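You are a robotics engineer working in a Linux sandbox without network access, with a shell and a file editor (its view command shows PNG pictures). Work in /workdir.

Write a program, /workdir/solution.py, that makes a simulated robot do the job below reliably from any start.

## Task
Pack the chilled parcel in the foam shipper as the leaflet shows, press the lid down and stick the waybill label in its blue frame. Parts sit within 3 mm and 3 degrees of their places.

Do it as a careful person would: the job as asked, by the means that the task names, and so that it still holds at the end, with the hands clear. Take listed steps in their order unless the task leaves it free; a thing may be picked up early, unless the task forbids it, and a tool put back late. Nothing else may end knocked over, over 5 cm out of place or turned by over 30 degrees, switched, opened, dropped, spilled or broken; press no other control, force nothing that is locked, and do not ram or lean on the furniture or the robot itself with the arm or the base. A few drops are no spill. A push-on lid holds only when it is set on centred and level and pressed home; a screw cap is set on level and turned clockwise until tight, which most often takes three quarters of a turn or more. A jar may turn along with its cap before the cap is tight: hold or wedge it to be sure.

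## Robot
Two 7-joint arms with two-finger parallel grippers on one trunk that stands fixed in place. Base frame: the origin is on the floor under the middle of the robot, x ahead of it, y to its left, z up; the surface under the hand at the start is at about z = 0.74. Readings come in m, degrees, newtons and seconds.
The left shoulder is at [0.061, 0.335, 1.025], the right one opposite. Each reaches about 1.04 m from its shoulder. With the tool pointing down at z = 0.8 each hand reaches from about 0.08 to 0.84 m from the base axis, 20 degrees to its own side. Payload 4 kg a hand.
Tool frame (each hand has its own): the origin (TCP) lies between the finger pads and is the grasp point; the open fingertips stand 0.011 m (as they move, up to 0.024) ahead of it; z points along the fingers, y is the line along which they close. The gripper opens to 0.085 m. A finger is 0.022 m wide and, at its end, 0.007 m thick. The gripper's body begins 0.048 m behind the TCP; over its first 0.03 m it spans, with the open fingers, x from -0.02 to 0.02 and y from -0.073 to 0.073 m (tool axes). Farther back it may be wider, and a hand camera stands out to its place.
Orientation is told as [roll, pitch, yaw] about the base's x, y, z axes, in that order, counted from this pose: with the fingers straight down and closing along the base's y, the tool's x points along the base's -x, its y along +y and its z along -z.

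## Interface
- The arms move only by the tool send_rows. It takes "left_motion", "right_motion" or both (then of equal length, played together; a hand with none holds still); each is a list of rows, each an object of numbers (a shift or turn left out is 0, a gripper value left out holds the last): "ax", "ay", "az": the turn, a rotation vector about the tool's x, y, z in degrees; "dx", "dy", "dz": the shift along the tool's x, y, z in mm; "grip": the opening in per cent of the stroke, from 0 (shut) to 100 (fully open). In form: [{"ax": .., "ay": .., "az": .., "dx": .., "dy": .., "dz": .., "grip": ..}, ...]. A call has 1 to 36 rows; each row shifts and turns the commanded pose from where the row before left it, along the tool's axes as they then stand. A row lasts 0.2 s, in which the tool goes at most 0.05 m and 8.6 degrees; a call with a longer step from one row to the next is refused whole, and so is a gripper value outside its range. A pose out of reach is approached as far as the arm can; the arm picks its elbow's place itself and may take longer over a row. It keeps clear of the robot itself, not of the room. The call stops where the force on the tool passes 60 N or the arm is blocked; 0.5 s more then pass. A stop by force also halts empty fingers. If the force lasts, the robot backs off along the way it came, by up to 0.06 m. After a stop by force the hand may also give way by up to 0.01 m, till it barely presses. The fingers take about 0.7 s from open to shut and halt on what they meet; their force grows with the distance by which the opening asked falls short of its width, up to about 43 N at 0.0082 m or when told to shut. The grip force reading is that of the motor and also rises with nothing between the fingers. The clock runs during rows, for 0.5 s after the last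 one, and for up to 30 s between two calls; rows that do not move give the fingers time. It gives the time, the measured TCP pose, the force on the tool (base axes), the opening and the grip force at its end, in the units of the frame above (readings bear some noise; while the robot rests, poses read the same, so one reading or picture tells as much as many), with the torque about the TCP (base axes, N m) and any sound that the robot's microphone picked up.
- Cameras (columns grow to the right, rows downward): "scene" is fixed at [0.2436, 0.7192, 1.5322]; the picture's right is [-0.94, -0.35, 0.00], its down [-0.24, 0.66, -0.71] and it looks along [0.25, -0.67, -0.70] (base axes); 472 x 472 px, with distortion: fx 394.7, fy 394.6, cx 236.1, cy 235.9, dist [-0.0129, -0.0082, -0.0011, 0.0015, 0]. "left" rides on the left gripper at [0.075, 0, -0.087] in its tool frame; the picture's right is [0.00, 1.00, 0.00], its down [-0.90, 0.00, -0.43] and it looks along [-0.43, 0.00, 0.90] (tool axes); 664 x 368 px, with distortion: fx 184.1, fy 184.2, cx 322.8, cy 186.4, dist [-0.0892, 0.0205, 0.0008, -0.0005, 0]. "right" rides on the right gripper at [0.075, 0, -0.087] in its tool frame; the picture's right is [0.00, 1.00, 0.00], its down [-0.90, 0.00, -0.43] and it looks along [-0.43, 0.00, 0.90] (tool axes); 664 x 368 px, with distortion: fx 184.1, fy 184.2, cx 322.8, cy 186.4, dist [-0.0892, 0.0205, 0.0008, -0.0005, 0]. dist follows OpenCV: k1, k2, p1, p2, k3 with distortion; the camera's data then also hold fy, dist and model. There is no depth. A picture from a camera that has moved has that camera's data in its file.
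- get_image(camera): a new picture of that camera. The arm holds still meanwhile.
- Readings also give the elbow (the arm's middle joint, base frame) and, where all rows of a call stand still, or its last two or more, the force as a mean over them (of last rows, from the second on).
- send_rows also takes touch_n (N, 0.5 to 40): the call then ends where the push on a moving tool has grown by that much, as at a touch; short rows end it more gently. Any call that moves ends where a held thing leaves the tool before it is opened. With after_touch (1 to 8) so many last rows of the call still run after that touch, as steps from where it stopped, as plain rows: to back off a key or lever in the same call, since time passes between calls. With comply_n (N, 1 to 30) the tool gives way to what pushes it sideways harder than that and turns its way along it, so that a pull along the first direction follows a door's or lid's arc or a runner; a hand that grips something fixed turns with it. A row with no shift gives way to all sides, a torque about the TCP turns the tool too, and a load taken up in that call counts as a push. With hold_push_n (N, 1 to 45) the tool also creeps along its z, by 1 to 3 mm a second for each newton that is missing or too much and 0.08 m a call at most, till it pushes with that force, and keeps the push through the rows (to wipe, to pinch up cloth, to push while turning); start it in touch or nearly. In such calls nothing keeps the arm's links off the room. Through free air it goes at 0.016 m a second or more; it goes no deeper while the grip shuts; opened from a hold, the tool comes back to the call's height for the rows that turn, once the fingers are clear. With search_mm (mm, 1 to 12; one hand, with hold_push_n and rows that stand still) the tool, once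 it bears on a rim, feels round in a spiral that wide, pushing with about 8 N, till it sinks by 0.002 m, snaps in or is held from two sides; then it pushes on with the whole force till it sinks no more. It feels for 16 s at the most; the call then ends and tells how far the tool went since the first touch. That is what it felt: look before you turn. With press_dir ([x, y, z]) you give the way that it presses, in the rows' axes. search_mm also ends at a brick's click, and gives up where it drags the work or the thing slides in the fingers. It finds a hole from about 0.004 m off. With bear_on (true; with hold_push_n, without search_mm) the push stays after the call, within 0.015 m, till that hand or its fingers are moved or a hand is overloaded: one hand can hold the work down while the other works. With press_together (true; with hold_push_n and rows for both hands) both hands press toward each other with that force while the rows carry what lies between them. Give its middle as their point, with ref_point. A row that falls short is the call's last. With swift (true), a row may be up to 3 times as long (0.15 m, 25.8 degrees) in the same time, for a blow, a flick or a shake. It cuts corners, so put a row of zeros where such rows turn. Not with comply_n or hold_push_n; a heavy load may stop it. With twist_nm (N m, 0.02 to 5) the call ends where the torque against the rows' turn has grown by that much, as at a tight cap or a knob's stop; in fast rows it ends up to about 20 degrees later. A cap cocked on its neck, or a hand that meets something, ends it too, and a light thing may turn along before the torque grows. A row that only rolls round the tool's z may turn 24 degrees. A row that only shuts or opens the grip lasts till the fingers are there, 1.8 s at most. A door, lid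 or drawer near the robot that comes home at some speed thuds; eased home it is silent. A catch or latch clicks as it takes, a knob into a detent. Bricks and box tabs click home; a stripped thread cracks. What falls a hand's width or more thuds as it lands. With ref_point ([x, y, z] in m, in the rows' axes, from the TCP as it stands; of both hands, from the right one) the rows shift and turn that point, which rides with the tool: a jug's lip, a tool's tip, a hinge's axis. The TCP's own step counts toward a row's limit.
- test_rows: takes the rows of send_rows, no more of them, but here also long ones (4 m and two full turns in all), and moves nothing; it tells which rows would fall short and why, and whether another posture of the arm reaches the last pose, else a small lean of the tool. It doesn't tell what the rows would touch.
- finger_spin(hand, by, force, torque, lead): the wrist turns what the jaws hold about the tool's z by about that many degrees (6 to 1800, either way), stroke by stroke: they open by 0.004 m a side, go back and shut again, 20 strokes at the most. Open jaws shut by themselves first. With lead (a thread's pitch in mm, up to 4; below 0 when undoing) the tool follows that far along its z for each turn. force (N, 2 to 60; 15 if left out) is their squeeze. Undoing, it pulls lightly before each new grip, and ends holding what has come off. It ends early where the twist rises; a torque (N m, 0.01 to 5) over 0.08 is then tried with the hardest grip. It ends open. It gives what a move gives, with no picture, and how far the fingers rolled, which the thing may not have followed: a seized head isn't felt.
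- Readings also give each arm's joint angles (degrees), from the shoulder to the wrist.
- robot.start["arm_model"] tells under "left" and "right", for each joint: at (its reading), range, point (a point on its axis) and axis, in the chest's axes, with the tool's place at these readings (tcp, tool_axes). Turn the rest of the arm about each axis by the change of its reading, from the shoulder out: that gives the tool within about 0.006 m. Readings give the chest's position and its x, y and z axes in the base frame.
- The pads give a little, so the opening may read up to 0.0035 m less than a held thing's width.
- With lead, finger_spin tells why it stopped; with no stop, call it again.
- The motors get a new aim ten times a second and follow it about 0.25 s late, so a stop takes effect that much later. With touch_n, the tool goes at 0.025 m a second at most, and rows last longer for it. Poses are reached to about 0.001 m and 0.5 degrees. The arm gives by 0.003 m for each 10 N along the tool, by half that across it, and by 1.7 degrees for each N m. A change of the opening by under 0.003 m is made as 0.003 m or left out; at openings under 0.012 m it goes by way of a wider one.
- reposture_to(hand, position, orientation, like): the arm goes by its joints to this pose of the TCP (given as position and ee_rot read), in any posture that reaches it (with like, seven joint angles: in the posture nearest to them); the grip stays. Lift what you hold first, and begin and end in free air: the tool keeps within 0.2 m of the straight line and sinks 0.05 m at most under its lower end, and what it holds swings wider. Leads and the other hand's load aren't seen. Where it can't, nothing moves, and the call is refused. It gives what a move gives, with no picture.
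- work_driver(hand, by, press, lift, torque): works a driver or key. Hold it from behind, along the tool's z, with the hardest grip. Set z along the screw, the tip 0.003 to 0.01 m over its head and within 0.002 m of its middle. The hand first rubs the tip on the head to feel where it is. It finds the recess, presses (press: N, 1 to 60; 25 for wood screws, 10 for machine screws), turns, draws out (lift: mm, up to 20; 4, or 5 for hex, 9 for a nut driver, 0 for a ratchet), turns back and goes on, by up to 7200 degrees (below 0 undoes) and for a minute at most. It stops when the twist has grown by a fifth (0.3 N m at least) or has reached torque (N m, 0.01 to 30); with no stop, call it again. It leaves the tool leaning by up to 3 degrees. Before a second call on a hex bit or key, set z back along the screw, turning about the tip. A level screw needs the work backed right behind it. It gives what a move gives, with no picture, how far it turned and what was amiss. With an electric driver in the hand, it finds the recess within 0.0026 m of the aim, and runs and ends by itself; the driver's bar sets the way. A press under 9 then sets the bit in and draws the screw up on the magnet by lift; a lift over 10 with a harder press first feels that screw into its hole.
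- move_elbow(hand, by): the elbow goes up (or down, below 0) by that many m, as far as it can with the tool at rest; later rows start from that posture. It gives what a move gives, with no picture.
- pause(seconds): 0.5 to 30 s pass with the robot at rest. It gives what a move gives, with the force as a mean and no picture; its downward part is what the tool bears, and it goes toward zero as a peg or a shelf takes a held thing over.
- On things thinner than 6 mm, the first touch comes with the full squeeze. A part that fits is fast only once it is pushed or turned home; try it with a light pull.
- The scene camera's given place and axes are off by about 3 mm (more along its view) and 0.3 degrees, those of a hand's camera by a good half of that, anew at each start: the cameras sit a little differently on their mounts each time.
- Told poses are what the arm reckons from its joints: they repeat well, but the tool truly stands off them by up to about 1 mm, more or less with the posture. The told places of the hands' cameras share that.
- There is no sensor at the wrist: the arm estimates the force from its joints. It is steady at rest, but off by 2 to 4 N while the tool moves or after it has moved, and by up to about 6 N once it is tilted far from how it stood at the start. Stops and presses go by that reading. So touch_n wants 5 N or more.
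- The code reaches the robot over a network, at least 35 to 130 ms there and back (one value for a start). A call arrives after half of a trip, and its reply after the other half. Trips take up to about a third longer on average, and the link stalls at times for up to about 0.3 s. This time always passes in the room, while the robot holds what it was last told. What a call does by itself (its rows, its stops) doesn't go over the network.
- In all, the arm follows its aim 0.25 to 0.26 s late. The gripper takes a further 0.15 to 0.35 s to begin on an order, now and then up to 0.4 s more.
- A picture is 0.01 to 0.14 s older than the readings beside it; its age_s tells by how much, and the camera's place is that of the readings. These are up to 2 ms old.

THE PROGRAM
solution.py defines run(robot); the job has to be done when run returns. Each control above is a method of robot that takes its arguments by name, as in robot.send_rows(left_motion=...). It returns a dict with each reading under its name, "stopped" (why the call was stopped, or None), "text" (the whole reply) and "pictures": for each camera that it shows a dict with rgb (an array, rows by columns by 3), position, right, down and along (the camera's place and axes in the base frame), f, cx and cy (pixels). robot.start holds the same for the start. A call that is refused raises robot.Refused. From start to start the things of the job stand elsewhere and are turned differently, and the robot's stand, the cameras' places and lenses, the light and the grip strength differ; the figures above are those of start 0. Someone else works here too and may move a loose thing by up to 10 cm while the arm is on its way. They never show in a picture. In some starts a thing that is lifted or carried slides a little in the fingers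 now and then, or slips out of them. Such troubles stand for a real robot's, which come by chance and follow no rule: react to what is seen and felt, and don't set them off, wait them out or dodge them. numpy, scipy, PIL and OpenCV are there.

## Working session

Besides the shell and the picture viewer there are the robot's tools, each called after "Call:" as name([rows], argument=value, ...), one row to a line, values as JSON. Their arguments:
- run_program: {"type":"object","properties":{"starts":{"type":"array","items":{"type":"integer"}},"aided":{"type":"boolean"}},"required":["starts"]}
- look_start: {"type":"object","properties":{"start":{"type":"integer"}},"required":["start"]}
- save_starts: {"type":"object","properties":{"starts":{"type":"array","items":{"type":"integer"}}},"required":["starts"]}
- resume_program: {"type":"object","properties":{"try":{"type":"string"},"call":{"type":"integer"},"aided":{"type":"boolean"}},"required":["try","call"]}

Start 0 reads:
clock: 0.0
left_position: [0.5377, 0.0804, 0.9915]
left_ee_rot: [0.1, 0.0, 0.0]
left_contact_force: [0.0, 0.0, 0.0]
left_ft_torque: [0.0, 0.0, 0.0]
left_gripper_width: 0.0851
left_grasp_force: 0.1
left_joint angles: [14.8, 36.0, -24.0, 69.2, 14.2, 77.7, 142.3]
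left_elbow: [0.2979, 0.273, 1.367]
right_position: [0.5579, -0.4131, 1.005]
right_ee_rot: [0.0, -0.1, 0.1]
right_contact_force: [0.0, 0.0, 0.0]
right_ft_torque: [0.0, 0.0, 0.0]
right_gripper_width: 0.0851
right_grasp_force: 0.1
right_joint angles: [25.6, 39.9, 67.3, 78.0, -36.5, 85.2, -140.7]
right_elbow: [0.3109, -0.2203, 1.3439]
chest position: [0.0001, -0.0001, 1.0248]
chest axes: [[1.0, 0.0004, 0.0], [-0.0004, 1.0, 0.0], [0.0, 0.0, 1.0]]
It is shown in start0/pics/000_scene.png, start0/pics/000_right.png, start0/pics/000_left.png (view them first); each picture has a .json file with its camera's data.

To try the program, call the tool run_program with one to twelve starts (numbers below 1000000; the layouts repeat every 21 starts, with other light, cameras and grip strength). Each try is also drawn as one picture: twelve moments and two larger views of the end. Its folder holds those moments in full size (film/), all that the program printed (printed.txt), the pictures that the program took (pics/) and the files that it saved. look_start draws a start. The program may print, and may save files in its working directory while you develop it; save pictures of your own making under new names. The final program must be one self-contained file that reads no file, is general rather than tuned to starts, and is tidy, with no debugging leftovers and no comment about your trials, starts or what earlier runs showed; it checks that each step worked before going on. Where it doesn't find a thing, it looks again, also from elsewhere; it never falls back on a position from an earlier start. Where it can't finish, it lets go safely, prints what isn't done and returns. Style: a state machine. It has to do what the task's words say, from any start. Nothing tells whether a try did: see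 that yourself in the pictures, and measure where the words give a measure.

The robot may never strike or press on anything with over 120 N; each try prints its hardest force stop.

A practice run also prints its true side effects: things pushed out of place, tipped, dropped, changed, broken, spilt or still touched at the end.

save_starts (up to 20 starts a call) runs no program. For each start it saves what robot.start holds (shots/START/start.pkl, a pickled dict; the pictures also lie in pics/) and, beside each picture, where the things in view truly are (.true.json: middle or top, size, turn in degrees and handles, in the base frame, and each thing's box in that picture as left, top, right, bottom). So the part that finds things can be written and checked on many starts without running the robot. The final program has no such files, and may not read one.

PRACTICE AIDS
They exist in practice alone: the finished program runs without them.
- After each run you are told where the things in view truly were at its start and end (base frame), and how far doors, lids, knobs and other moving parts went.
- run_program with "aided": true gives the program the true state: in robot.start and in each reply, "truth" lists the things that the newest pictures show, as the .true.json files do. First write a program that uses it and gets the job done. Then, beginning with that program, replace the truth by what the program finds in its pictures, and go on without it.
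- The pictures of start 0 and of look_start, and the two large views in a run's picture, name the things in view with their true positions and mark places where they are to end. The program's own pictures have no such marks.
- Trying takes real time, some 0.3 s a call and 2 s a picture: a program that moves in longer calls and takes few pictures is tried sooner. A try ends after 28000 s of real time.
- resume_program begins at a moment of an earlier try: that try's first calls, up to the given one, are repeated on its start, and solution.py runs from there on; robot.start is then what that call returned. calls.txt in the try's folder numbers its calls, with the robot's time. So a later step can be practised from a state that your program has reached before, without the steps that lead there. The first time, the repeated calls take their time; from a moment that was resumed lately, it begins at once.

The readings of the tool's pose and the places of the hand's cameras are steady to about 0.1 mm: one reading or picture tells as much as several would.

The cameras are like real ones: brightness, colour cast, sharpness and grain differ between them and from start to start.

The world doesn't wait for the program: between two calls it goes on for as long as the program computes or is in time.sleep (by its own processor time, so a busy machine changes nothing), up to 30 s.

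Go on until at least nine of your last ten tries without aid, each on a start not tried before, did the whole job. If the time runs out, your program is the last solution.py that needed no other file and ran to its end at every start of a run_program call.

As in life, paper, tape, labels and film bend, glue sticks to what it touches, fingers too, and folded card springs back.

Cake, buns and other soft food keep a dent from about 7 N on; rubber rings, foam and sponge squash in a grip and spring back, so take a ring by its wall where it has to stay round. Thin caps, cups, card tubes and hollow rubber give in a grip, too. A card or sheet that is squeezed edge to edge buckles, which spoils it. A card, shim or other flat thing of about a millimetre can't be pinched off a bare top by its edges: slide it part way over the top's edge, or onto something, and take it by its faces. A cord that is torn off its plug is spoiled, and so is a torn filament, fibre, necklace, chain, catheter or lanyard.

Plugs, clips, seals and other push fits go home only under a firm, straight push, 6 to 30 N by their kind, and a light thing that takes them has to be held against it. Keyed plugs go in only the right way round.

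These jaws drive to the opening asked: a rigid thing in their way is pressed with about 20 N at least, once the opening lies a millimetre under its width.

```bash
cd /workdir && ls -laR . | head -50 && cat start0/pics/*.json
```

```text
.:
total 16
drwxr-xr-x  4 agent agent 4096 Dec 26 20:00 .
drwxr-xr-x 22 root  root  4096 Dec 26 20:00 ..
drwxr-xr-x  2 agent agent 4096 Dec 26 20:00 pics
drwxr-xr-x  3 agent agent 4096 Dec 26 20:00 start0

./pics:
total 8
drwxr-xr-x 2 agent agent 4096 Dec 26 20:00 .
drwxr-xr-x 4 agent agent 4096 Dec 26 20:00 ..

./start0:
total 12
drwxr-xr-x 3 agent agent 4096 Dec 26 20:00 .
drwxr-xr-x 4 agent agent 4096 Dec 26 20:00 ..
drwxr-xr-x 2 agent agent 4096 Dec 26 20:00 pics

./start0/pics:
total 1096
drwxr-xr-x 2 agent agent   4096 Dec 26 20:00 .
drwxr-xr-x 3 agent agent   4096 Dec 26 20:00 ..
-rw-r--r-- 1 agent agent    272 Jan  1  1970 000_left.json
-rw-r--r-- 1 agent agent 366704 Jan  1  1970 000_left.png
-rw-r--r-- 1 agent agent    276 Jan  1  1970 000_right.json
-rw-r--r-- 1 agent agent 378881 Jan  1  1970 000_right.png
-rw-r--r-- 1 agent agent    279 Jan  1  1970 000_scene.json
-rw-r--r-- 1 agent agent 350347 Jan  1  1970 000_scene.png
{"position": [0.4626, 0.0803, 1.0785], "right": [0.0005, 1.0, 0.0003], "down": [0.9033, -0.0006, 0.429], "along": [0.429, 0.0001, -0.9033], "f": 184.1, "cx": 322.8, "cy": 186.4, "fy": 184.2, "dist": [-0.0892, 0.0205, 0.0008, -0.0005, 0], "model": "radial", "age_s": 0.078}{"position": [0.4828, -0.4135, 1.0909], "right": [-0.0005, 1.0, -0.0011], "down": [0.9027, 0.001, 0.4303], "along": [0.4303, -0.0007, -0.9027], "f": 184.1, "cx": 322.8, "cy": 186.4, "fy": 184.2, "dist": [-0.0892, 0.0205, 0.0008, -0.0005, 0], "model": "radial", "age_s": 0.087}{"position": [0.2436, 0.7192, 1.5322], "right": [-0.9383, -0.3457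, 0.0], "down": [-0.2425, 0.6581, -0.7128], "along": [0.2464, -0.6688, -0.7014], "f": 394.7, "cx": 236.1, "cy": 235.9, "fy": 394.6, "dist": [-0.0129, -0.0082, -0.0011, 0.0015, 0], "model": "radial", "age_s": 0.066}
```

View /workdir/start0/pics/000_scene.png

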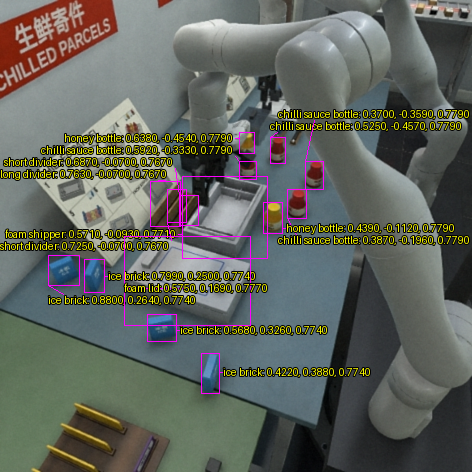

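View /workdir/start0/pics/000_left.png

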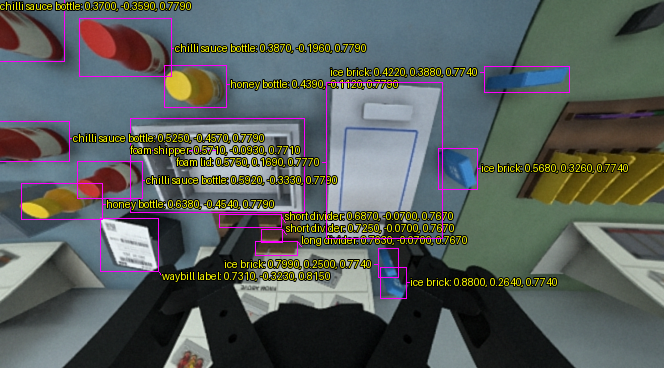

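View /workdir/start0/pics/000_right.png

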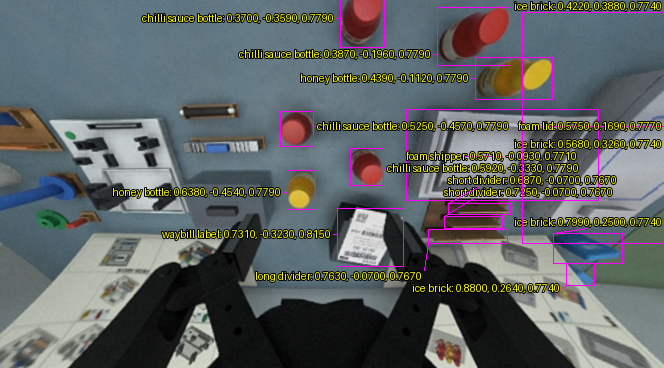

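Call:
save_starts(starts=[0,1,2,3,4,5,6,7,8,9,10,11,12,13,14,15,16,17,18,19])

```text
shots/0: start.pkl, pics/000_scene.true.json, pics/000_right.true.json, pics/000_left.true.json
shots/1: start.pkl, pics/000_scene.true.json, pics/000_right.true.json, pics/000_left.true.json
shots/2: start.pkl, pics/000_scene.true.json, pics/000_right.true.json, pics/000_left.true.json
shots/3: start.pkl, pics/000_scene.true.json, pics/000_right.true.json, pics/000_left.true.json
shots/4: start.pkl, pics/000_scene.true.json, pics/000_right.true.json, pics/000_left.true.json
shots/5: start.pkl, pics/000_scene.true.json, pics/000_right.true.json, pics/000_left.true.json
shots/6: start.pkl, pics/000_scene.true.json, pics/000_right.true.json, pics/000_left.true.json
shots/7: start.pkl, pics/000_scene.true.json, pics/000_right.true.json, pics/000_left.true.json
shots/8: start.pkl, pics/000_scene.true.json, pics/000_right.true.json, pics/000_left.true.json
shots/9: start.pkl, pics/000_scene.true.json, pics/000_right.true.json, pics/000_left.true.json
shots/10: start.pkl, pics/000_scene.true.json, pics/000_right.true.json, pics/000_left.true.json
shots/11: start.pkl, pics/000_scene.true.json, pics/000_right.true.json, pics/000_left.true.json
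shots/12: start.pkl, pics/000_scene.true.json, pics/000_right.true.json, pics/000_left.true.json
shots/13: start.pkl, pics/000_scene.true.json, pics/000_right.true.json, pics/000_left.true.json
shots/14: start.pkl, pics/000_scene.true.json, pics/000_right.true.json, pics/000_left.true.json
shots/15: start.pkl, pics/000_scene.true.json, pics/000_right.true.json, pics/000_left.true.json
shots/16: start.pkl, pics/000_scene.true.json, pics/000_right.true.json, pics/000_left.true.json
shots/17: start.pkl, pics/000_scene.true.json, pics/000_right.true.json, pics/000_left.true.json
shots/18: start.pkl, pics/000_scene.true.json, pics/000_right.true.json, pics/000_left.true.json
shots/19: start.pkl, pics/000_scene.true.json, pics/000_right.true.json, pics/000_left.true.json
```

```bash
cd /workdir && ls -R . | head -80; nproc; free -g; python3 -c "import cv2, scipy, numpy, sys; print(cv2.__version__, scipy.__version__, numpy.__version__, sys.version)"; pip list 2>/dev/null | head -80
```

```text
.:
pics
shots
start0

./pics:

./shots:
0
1
10
11
12
13
14
15
16
17
18
19
2
3
4
5
6
7
8
9

./shots/0:
pics
start.pkl

./shots/0/pics:
000_left.json
000_left.png
000_left.true.json
000_right.json
000_right.png
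000_right.true.json
000_scene.json
000_scene.png
000_scene.true.json

./shots/1:
pics
start.pkl

./shots/1/pics:
000_left.json
000_left.png
000_left.true.json
000_right.json
000_right.png
000_right.true.json
000_scene.json
000_scene.png
000_scene.true.json

./shots/10:
pics
start.pkl

./shots/10/pics:
000_left.json
000_left.png
000_left.true.json
000_right.json
000_right.png
000_right.true.json
000_scene.json
000_scene.png
000_scene.true.json

./shots/11:
pics
start.pkl

./shots/11/pics:
000_left.json
2
               total        used        free      shared  buff/cache   available
Mem:               3           0           3           0           0           3
Swap:              0           0           0
4.12.0 1.16.1 2.3.5 3.13.15 (main, Aug  5 2026, 12:25:43) [GCC 15.3.0]
```

```bash
cd /workdir && cat shots/0/pics/000_scene.true.json; echo; cat shots/0/pics/000_left.true.json; echo; python3 -c "
import pickle
d=pickle.load(open('shots/0/start.pkl','rb'))
for k,v in d.items():
    if k=='pictures':
        for c,p in v.items(): print(c,{a:(b.shape if a=='rgb' else b) for a,b in p.items()})
    else: print(k,repr(v))
"
```

```text
{"time_s": 0.0, "things": [{"name": "foam shipper", "centre": [0.571, -0.093, 0.771], "size": [0.273, 0.156, 0.063], "yaw": -91.0, "tilt": 0, "foot_top_z": [0.74, 0.803], "box": [182, 176, 267, 258]}, {"name": "long divider", "centre": [0.763, -0.07, 0.767], "size": [0.179, 0.003, 0.044], "yaw": -90.0, "tilt": 0, "foot_top_z": [0.745, 0.789], "box": [150, 181, 180, 226]}, {"name": "short divider", "centre": [0.725, -0.07, 0.767], "size": [0.118, 0.003, 0.044], "yaw": -90.0, "tilt": 0, "foot_top_z": [0.745, 0.789], "box": [167, 189, 186, 222]}, {"name": "short divider", "centre": [0.687, -0.07, 0.767], "size": [0.118, 0.003, 0.044], "yaw":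 -90.0, "tilt": 0, "foot_top_z": [0.745, 0.789], "box": [179, 195, 198, 225]}, {"name": "chilli sauce bottle", "centre": [0.387, -0.196, 0.779], "size": [0.052, 0.052, 0.078], "yaw": 24.0, "tilt": 0, "foot_top_z": [0.74, 0.818], "box": [287, 189, 306, 218]}, {"name": "honey bottle", "centre": [0.439, -0.112, 0.779], "size": [0.052, 0.052, 0.078], "yaw": 86.0, "tilt": 0, "foot_top_z": [0.74, 0.818], "box": [263, 202, 282, 233]}, {"name": "chilli sauce bottle", "centre": [0.592, -0.333, 0.779], "size": [0.052, 0.052, 0.078], "yaw": -156.0, "tilt": 0, "foot_top_z": [0.74, 0.818], "box": [239, 161, 256, 179]}, {"name": "chilli sauce bottle", "centre": [0.525, -0.457, 0.779], "size": [0.052, 0.052, 0.078], "yaw": -10.0, "tilt": 0, "foot_top_z": [0.74, 0.818], "box": [270, 137, 285, 163]}, {"name": "honey bottle", "centre": [0.638, -0.454, 0.779], "size": [0.052, 0.052, 0.078], "yaw": 58.0, "tilt": 0, "foot_top_z": [0.74, 0.818], "box": [239, 132, 254, 153]}, {"name": "chilli sauce bottle", "centre": [0.37, -0.359, 0.779], "size": [0.052, 0.052, 0.078], "yaw": 145.0, "tilt": 0, "foot_top_z": [0.74, 0.818], "box": [305, 161, 323, 189]}, {"name": "ice brick", "centre": [0.799, 0.25, 0.774], "size": [0.019, 0.055, 0.068], "yaw": 16.0, "tilt": 0, "foot_top_z": [0.74, 0.808], "box": [84, 259, 104, 292]}, {"name": "ice brick", "centre": [0.568, 0.326, 0.774], "size": [0.019, 0.055, 0.068], "yaw": -56.0, "tilt": 0, "foot_top_z": [0.74, 0.808], "box": [147, 314, 176, 341]}, {"name": "ice brick", "centre": [0.422, 0.388, 0.774], "size": [0.019, 0.055, 0.068], "yaw": -174.0, "tilt": 0, "foot_top_z": [0.74, 0.808], "box": [201, 353, 219, 393]}, {"name": "ice brick", "centre": [0.88, 0.264, 0.774], "size": [0.019, 0.055, 0.068], "yaw": 146.0, "tilt": 0, "foot_top_z": [0.74, 0.808], "box":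 [48, 255, 79, 285]}, {"name": "foam lid", "centre": [0.575, 0.169, 0.777], "size": [0.273, 0.156, 0.074], "yaw": -1.0, "tilt": 0, "foot_top_z": [0.74, 0.814], "box": [124, 236, 250, 325]}, {"name": "waybill label", "centre": [0.731, -0.323, 0.815], "size": [0.092, 0.13, 0.0], "yaw": -104.0, "tilt": 0, "foot_top_z": [0.815, 0.816]}]}
{"time_s": 0.0, "things": [{"name": "foam shipper", "centre": [0.571, -0.093, 0.771], "size": [0.273, 0.156, 0.063], "yaw": -91.0, "tilt": 0, "foot_top_z": [0.74, 0.803], "box": [130, 118, 304, 212]}, {"name": "long divider", "centre": [0.763, -0.07, 0.767], "size": [0.179, 0.003, 0.044], "yaw": -90.0, "tilt": 0, "foot_top_z": [0.745, 0.789], "box": [255, 241, 297, 255]}, {"name": "short divider", "centre": [0.725, -0.07, 0.767], "size": [0.118, 0.003, 0.044], "yaw": -90.0, "tilt": 0, "foot_top_z": [0.745, 0.789], "box": [261, 229, 282, 242]}, {"name": "short divider", "centre": [0.687, -0.07, 0.767], "size": [0.118, 0.003, 0.044], "yaw": -90.0, "tilt": 0, "foot_top_z": [0.745, 0.789], "box": [219, 214, 281, 227]}, {"name": "chilli sauce bottle", "centre": [0.387, -0.196, 0.779], "size": [0.052, 0.052, 0.078], "yaw": 24.0, "tilt": 0, "foot_top_z": [0.74, 0.818], "box": [79, 18, 171, 76]}, {"name": "honey bottle", "centre": [0.439, -0.112, 0.779], "size": [0.052, 0.052, 0.078], "yaw": 86.0, "tilt": 0, "foot_top_z": [0.74, 0.818], "box": [164, 65, 226, 107]}, {"name": "chilli sauce bottle", "centre": [0.592, -0.333, 0.779], "size": [0.052, 0.052, 0.078], "yaw": -156.0, "tilt": 0, "foot_top_z": [0.74, 0.818], "box": [77, 161, 142, 198]}, {"name": "chilli sauce bottle", "centre": [0.525, -0.457, 0.779], "size": [0.052, 0.052, 0.078], "yaw": -10.0, "tilt": 0, "foot_top_z": [0.74, 0.818], "box": [-78, 121, 69, 161]}, {"name": "honey bottle", "centre":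 [0.638, -0.454, 0.779], "size": [0.052, 0.052, 0.078], "yaw": 58.0, "tilt": 0, "foot_top_z": [0.74, 0.818], "box": [21, 183, 102, 219]}, {"name": "chilli sauce bottle", "centre": [0.37, -0.359, 0.779], "size": [0.052, 0.052, 0.078], "yaw": 145.0, "tilt": 0, "foot_top_z": [0.74, 0.818], "box": [-250, -86, 64, 61]}, {"name": "ice brick", "centre": [0.799, 0.25, 0.774], "size": [0.019, 0.055, 0.068], "yaw": 16.0, "tilt": 0, "foot_top_z": [0.74, 0.808], "box": [378, 248, 398, 277]}, {"name": "ice brick", "centre": [0.568, 0.326, 0.774], "size": [0.019, 0.055, 0.068], "yaw": -56.0, "tilt": 0, "foot_top_z": [0.74, 0.808], "box": [438, 148, 477, 189]}, {"name": "ice brick", "centre": [0.422, 0.388, 0.774], "size": [0.019, 0.055, 0.068], "yaw": -174.0, "tilt": 0, "foot_top_z": [0.74, 0.808], "box": [484, 66, 569, 92]}, {"name": "ice brick", "centre": [0.88, 0.264, 0.774], "size": [0.019, 0.055, 0.068], "yaw": 146.0, "tilt": 0, "foot_top_z": [0.74, 0.808], "box": [380, 267, 406, 298]}, {"name": "foam lid", "centre": [0.575, 0.169, 0.777], "size": [0.273, 0.156, 0.074], "yaw": -1.0, "tilt": 0, "foot_top_z": [0.74, 0.814], "box": [326, 82, 442, 238]}, {"name": "waybill label", "centre": [0.731, -0.323, 0.815], "size": [0.092, 0.13, 0.0], "yaw": -104.0, "tilt": 0, "foot_top_z": [0.815, 0.816], "box": [100, 218, 158, 271]}]}
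stopped None
text 'clock: 0.0\nleft_position: [0.5377, 0.0804, 0.9915]\nleft_ee_rot: [0.1, 0.0, 0.0]\nleft_contact_force: [0.0, 0.0, 0.0]\nleft_ft_torque: [0.0, 0.0, 0.0]\nleft_gripper_width: 0.0851\nleft_grasp_force: 0.1\nleft_joint angles: [14.8, 36.0, -24.0, 69.2, 14.2, 77.7, 142.3]\nleft_elbow: [0.2979, 0.273, 1.367]\nright_position: [0.5579, -0.4131, 1.005]\nright_ee_rot: [0.0, -0.1, 0.1]\nright_contact_force: [0.0, 0.0, 0.0]\nright_ft_torque: [0.0, 0.0, 0.0]\nright_gripper_width: 0.0851\nright_grasp_force: 0.1\nright_joint angles: [25.6, 39.9, 67.3, 78.0, -36.5, 85.2, -140.7]\nright_elbow: [0.3109, -0.2203, 1.3439]\nchest position: [0.0001, -0.0001, 1.0248]\nchest axes: [[1.0, 0.0004, 0.0], [-0.0004, 1.0, 0.0], [0.0, 0.0, 1.0]]'
clock 0.0
left_position [0.5377, 0.0804, 0.9915]
left_ee_rot [0.1, 0.0, 0.0]
left_contact_force [0.0, 0.0, 0.0]
left_ft_torque [0.0, 0.0, 0.0]
left_gripper_width 0.0851
left_grasp_force 0.1
left_joint angles [14.8, 36.0, -24.0, 69.2, 14.2, 77.7, 142.3]
left_elbow [0.2979, 0.273, 1.367]
right_position [0.5579, -0.4131, 1.005]
right_ee_rot [0.0, -0.1, 0.1]
right_contact_force [0.0, 0.0, 0.0]
right_ft_torque [0.0, 0.0, 0.0]
right_gripper_width 0.0851
right_grasp_force 0.1
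right_joint angles [25.6, 39.9, 67.3, 78.0, -36.5, 85.2, -140.7]
right_elbow [0.3109, -0.2203, 1.3439]
chest position [0.0001, -0.0001, 1.0248]
chest axes [[1.0, 0.0004, 0.0], [-0.0004, 1.0, 0.0], [0.0, 0.0, 1.0]]
scene {'position': array([0.2436, 0.7192, 1.5322]), 'right': array([-0.9383, -0.3457,  0.    ]), 'down': array([-0.2425,  0.6581, -0.7128]), 'along': array([ 0.2464, -0.6688, -0.7014]), 'f': 394.7, 'cx': 236.1, 'cy': 235.9, 'fy': 394.6, 'dist': array([-0.0129, -0.0082, -0.0011,  0.0015,  0.    ]), 'model': 'radial', 'age_s': 0.066, 'rgb': (472, 472, 3)}
right {'position': array([ 0.4828, -0.4135,  1.0909]), 'right': array([-5.0e-04,  1.0e+00, -1.1e-03]), 'down': array([0.9027, 0.001 , 0.4303]), 'along': array([ 4.303e-01, -7.000e-04, -9.027e-01]), 'f': 184.1, 'cx': 322.8, 'cy': 186.4, 'fy': 184.2, 'dist': array([-0.0892,  0.0205,  0.0008, -0.0005,  0.    ]), 'model': 'radial', 'age_s': 0.087, 'rgb': (368, 664, 3)}
left {'position': array([0.4626, 0.0803, 1.0785]), 'right': array([5.e-04, 1.e+00, 3.e-04]), 'down': array([ 9.033e-01, -6.000e-04,  4.290e-01]), 'along': array([ 4.290e-01,  1.000e-04, -9.033e-01]), 'f': 184.1, 'cx': 322.8, 'cy': 186.4, 'fy': 184.2, 'dist': array([-0.0892,  0.0205,  0.0008, -0.0005,  0.    ]), 'model': 'radial', 'age_s': 0.078, 'rgb': (368, 664, 3)}
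arm_model {'left': {'at': [14.83, 35.96, -23.95, 69.19, 14.18, 77.67, 142.3], 'range': [[-175.0, 175.0], [-126.0, 126.0], [-175.0, 175.0], [2.0, 145.0], [-175.0, 175.0], [-117.0, 117.0], [-175.0, 175.0]], 'point': [[0.06, 0.33, -0.1284], [0.0614, 0.3352, 0.0], [0.1824, 0.3097, 0.1703], [0.2983, 0.273, 0.3421], [0.4559, 0.1434, 0.299], [0.5377, 0.08, 0.2763], [0.5376, 0.08, 0.1089]], 'axis': [[0.0, 0.0, -1.0], [0.256, 0.9667, 0.0], [0.5677, -0.1503, 0.8094], [0.5516, 0.7993, -0.2384], [0.7729, -0.5973, -0.214], [0.6116, 0.7912, 0.0008], [0.0001, 0.001, -1.0]], 'slides': [False, False, False, False, False, False, False], 'tcp': [0.5376, 0.0802, -0.0332], 'tool_axes': [[-1.0, 0.0, -0.0001], [0.0, 1.0, 0.001], [0.0001, 0.001, -1.0]]}, 'right': {'at': [25.65, 39.88, 67.31, 77.98, -36.46, 85.21, -140.71], 'range': [[-175.0, 175.0], [-126.0, 126.0], [-175.0, 175.0], [2.0, 145.0], [-175.0, 175.0], [-117.0, 117.0], [-175.0, 175.0]], 'point': [[0.06, -0.33, -0.1284], [0.0623, -0.3348, 0.0], [0.1867, -0.2822, 0.1614], [0.3113, -0.2197, 0.3191], [0.4752, -0.3469, 0.2982], [0.5571, -0.4135, 0.2895], [0.5575, -0.4134, 0.1221]], 'axis': [[0.0, 0.0, 1.0], [-0.4328, 0.9015, 0.0], [-0.578, -0.2775, -0.7674], [0.4713, 0.6542, -0.5915], [-0.7719, 0.6304, 0.0822], [0.6326, 0.7745, 0.0009], [-0.0017, 0.0002, 1.0]], 'slides': [False, False, False, False, False, False, False], 'tcp': [0.5577, -0.4135, -0.02], 'tool_axes': [[-1.0, -0.0009, -0.0017], [-0.0009, 1.0, -0.0002], [0.0017, -0.0002, -1.0]]}}
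```

```bash
cd /workdir && mkdir -p v && python3 -c "
import cv2, numpy as np
ims=[cv2.imread(f'shots/{i}/pics/000_scene.png') for i in range(12)]
cv2.imwrite('v/scenes.png',np.vstack([np.hstack(ims[i*4:i*4+4]) for i in range(3)]))
im=cv2.imread('shots/0/pics/000_scene.png')
cv2.imwrite('v/s0.png',cv2.resize(im,None,fx=3,fy=3,interpolation=cv2.INTER_CUBIC))
"
```

```text
(no output)
```

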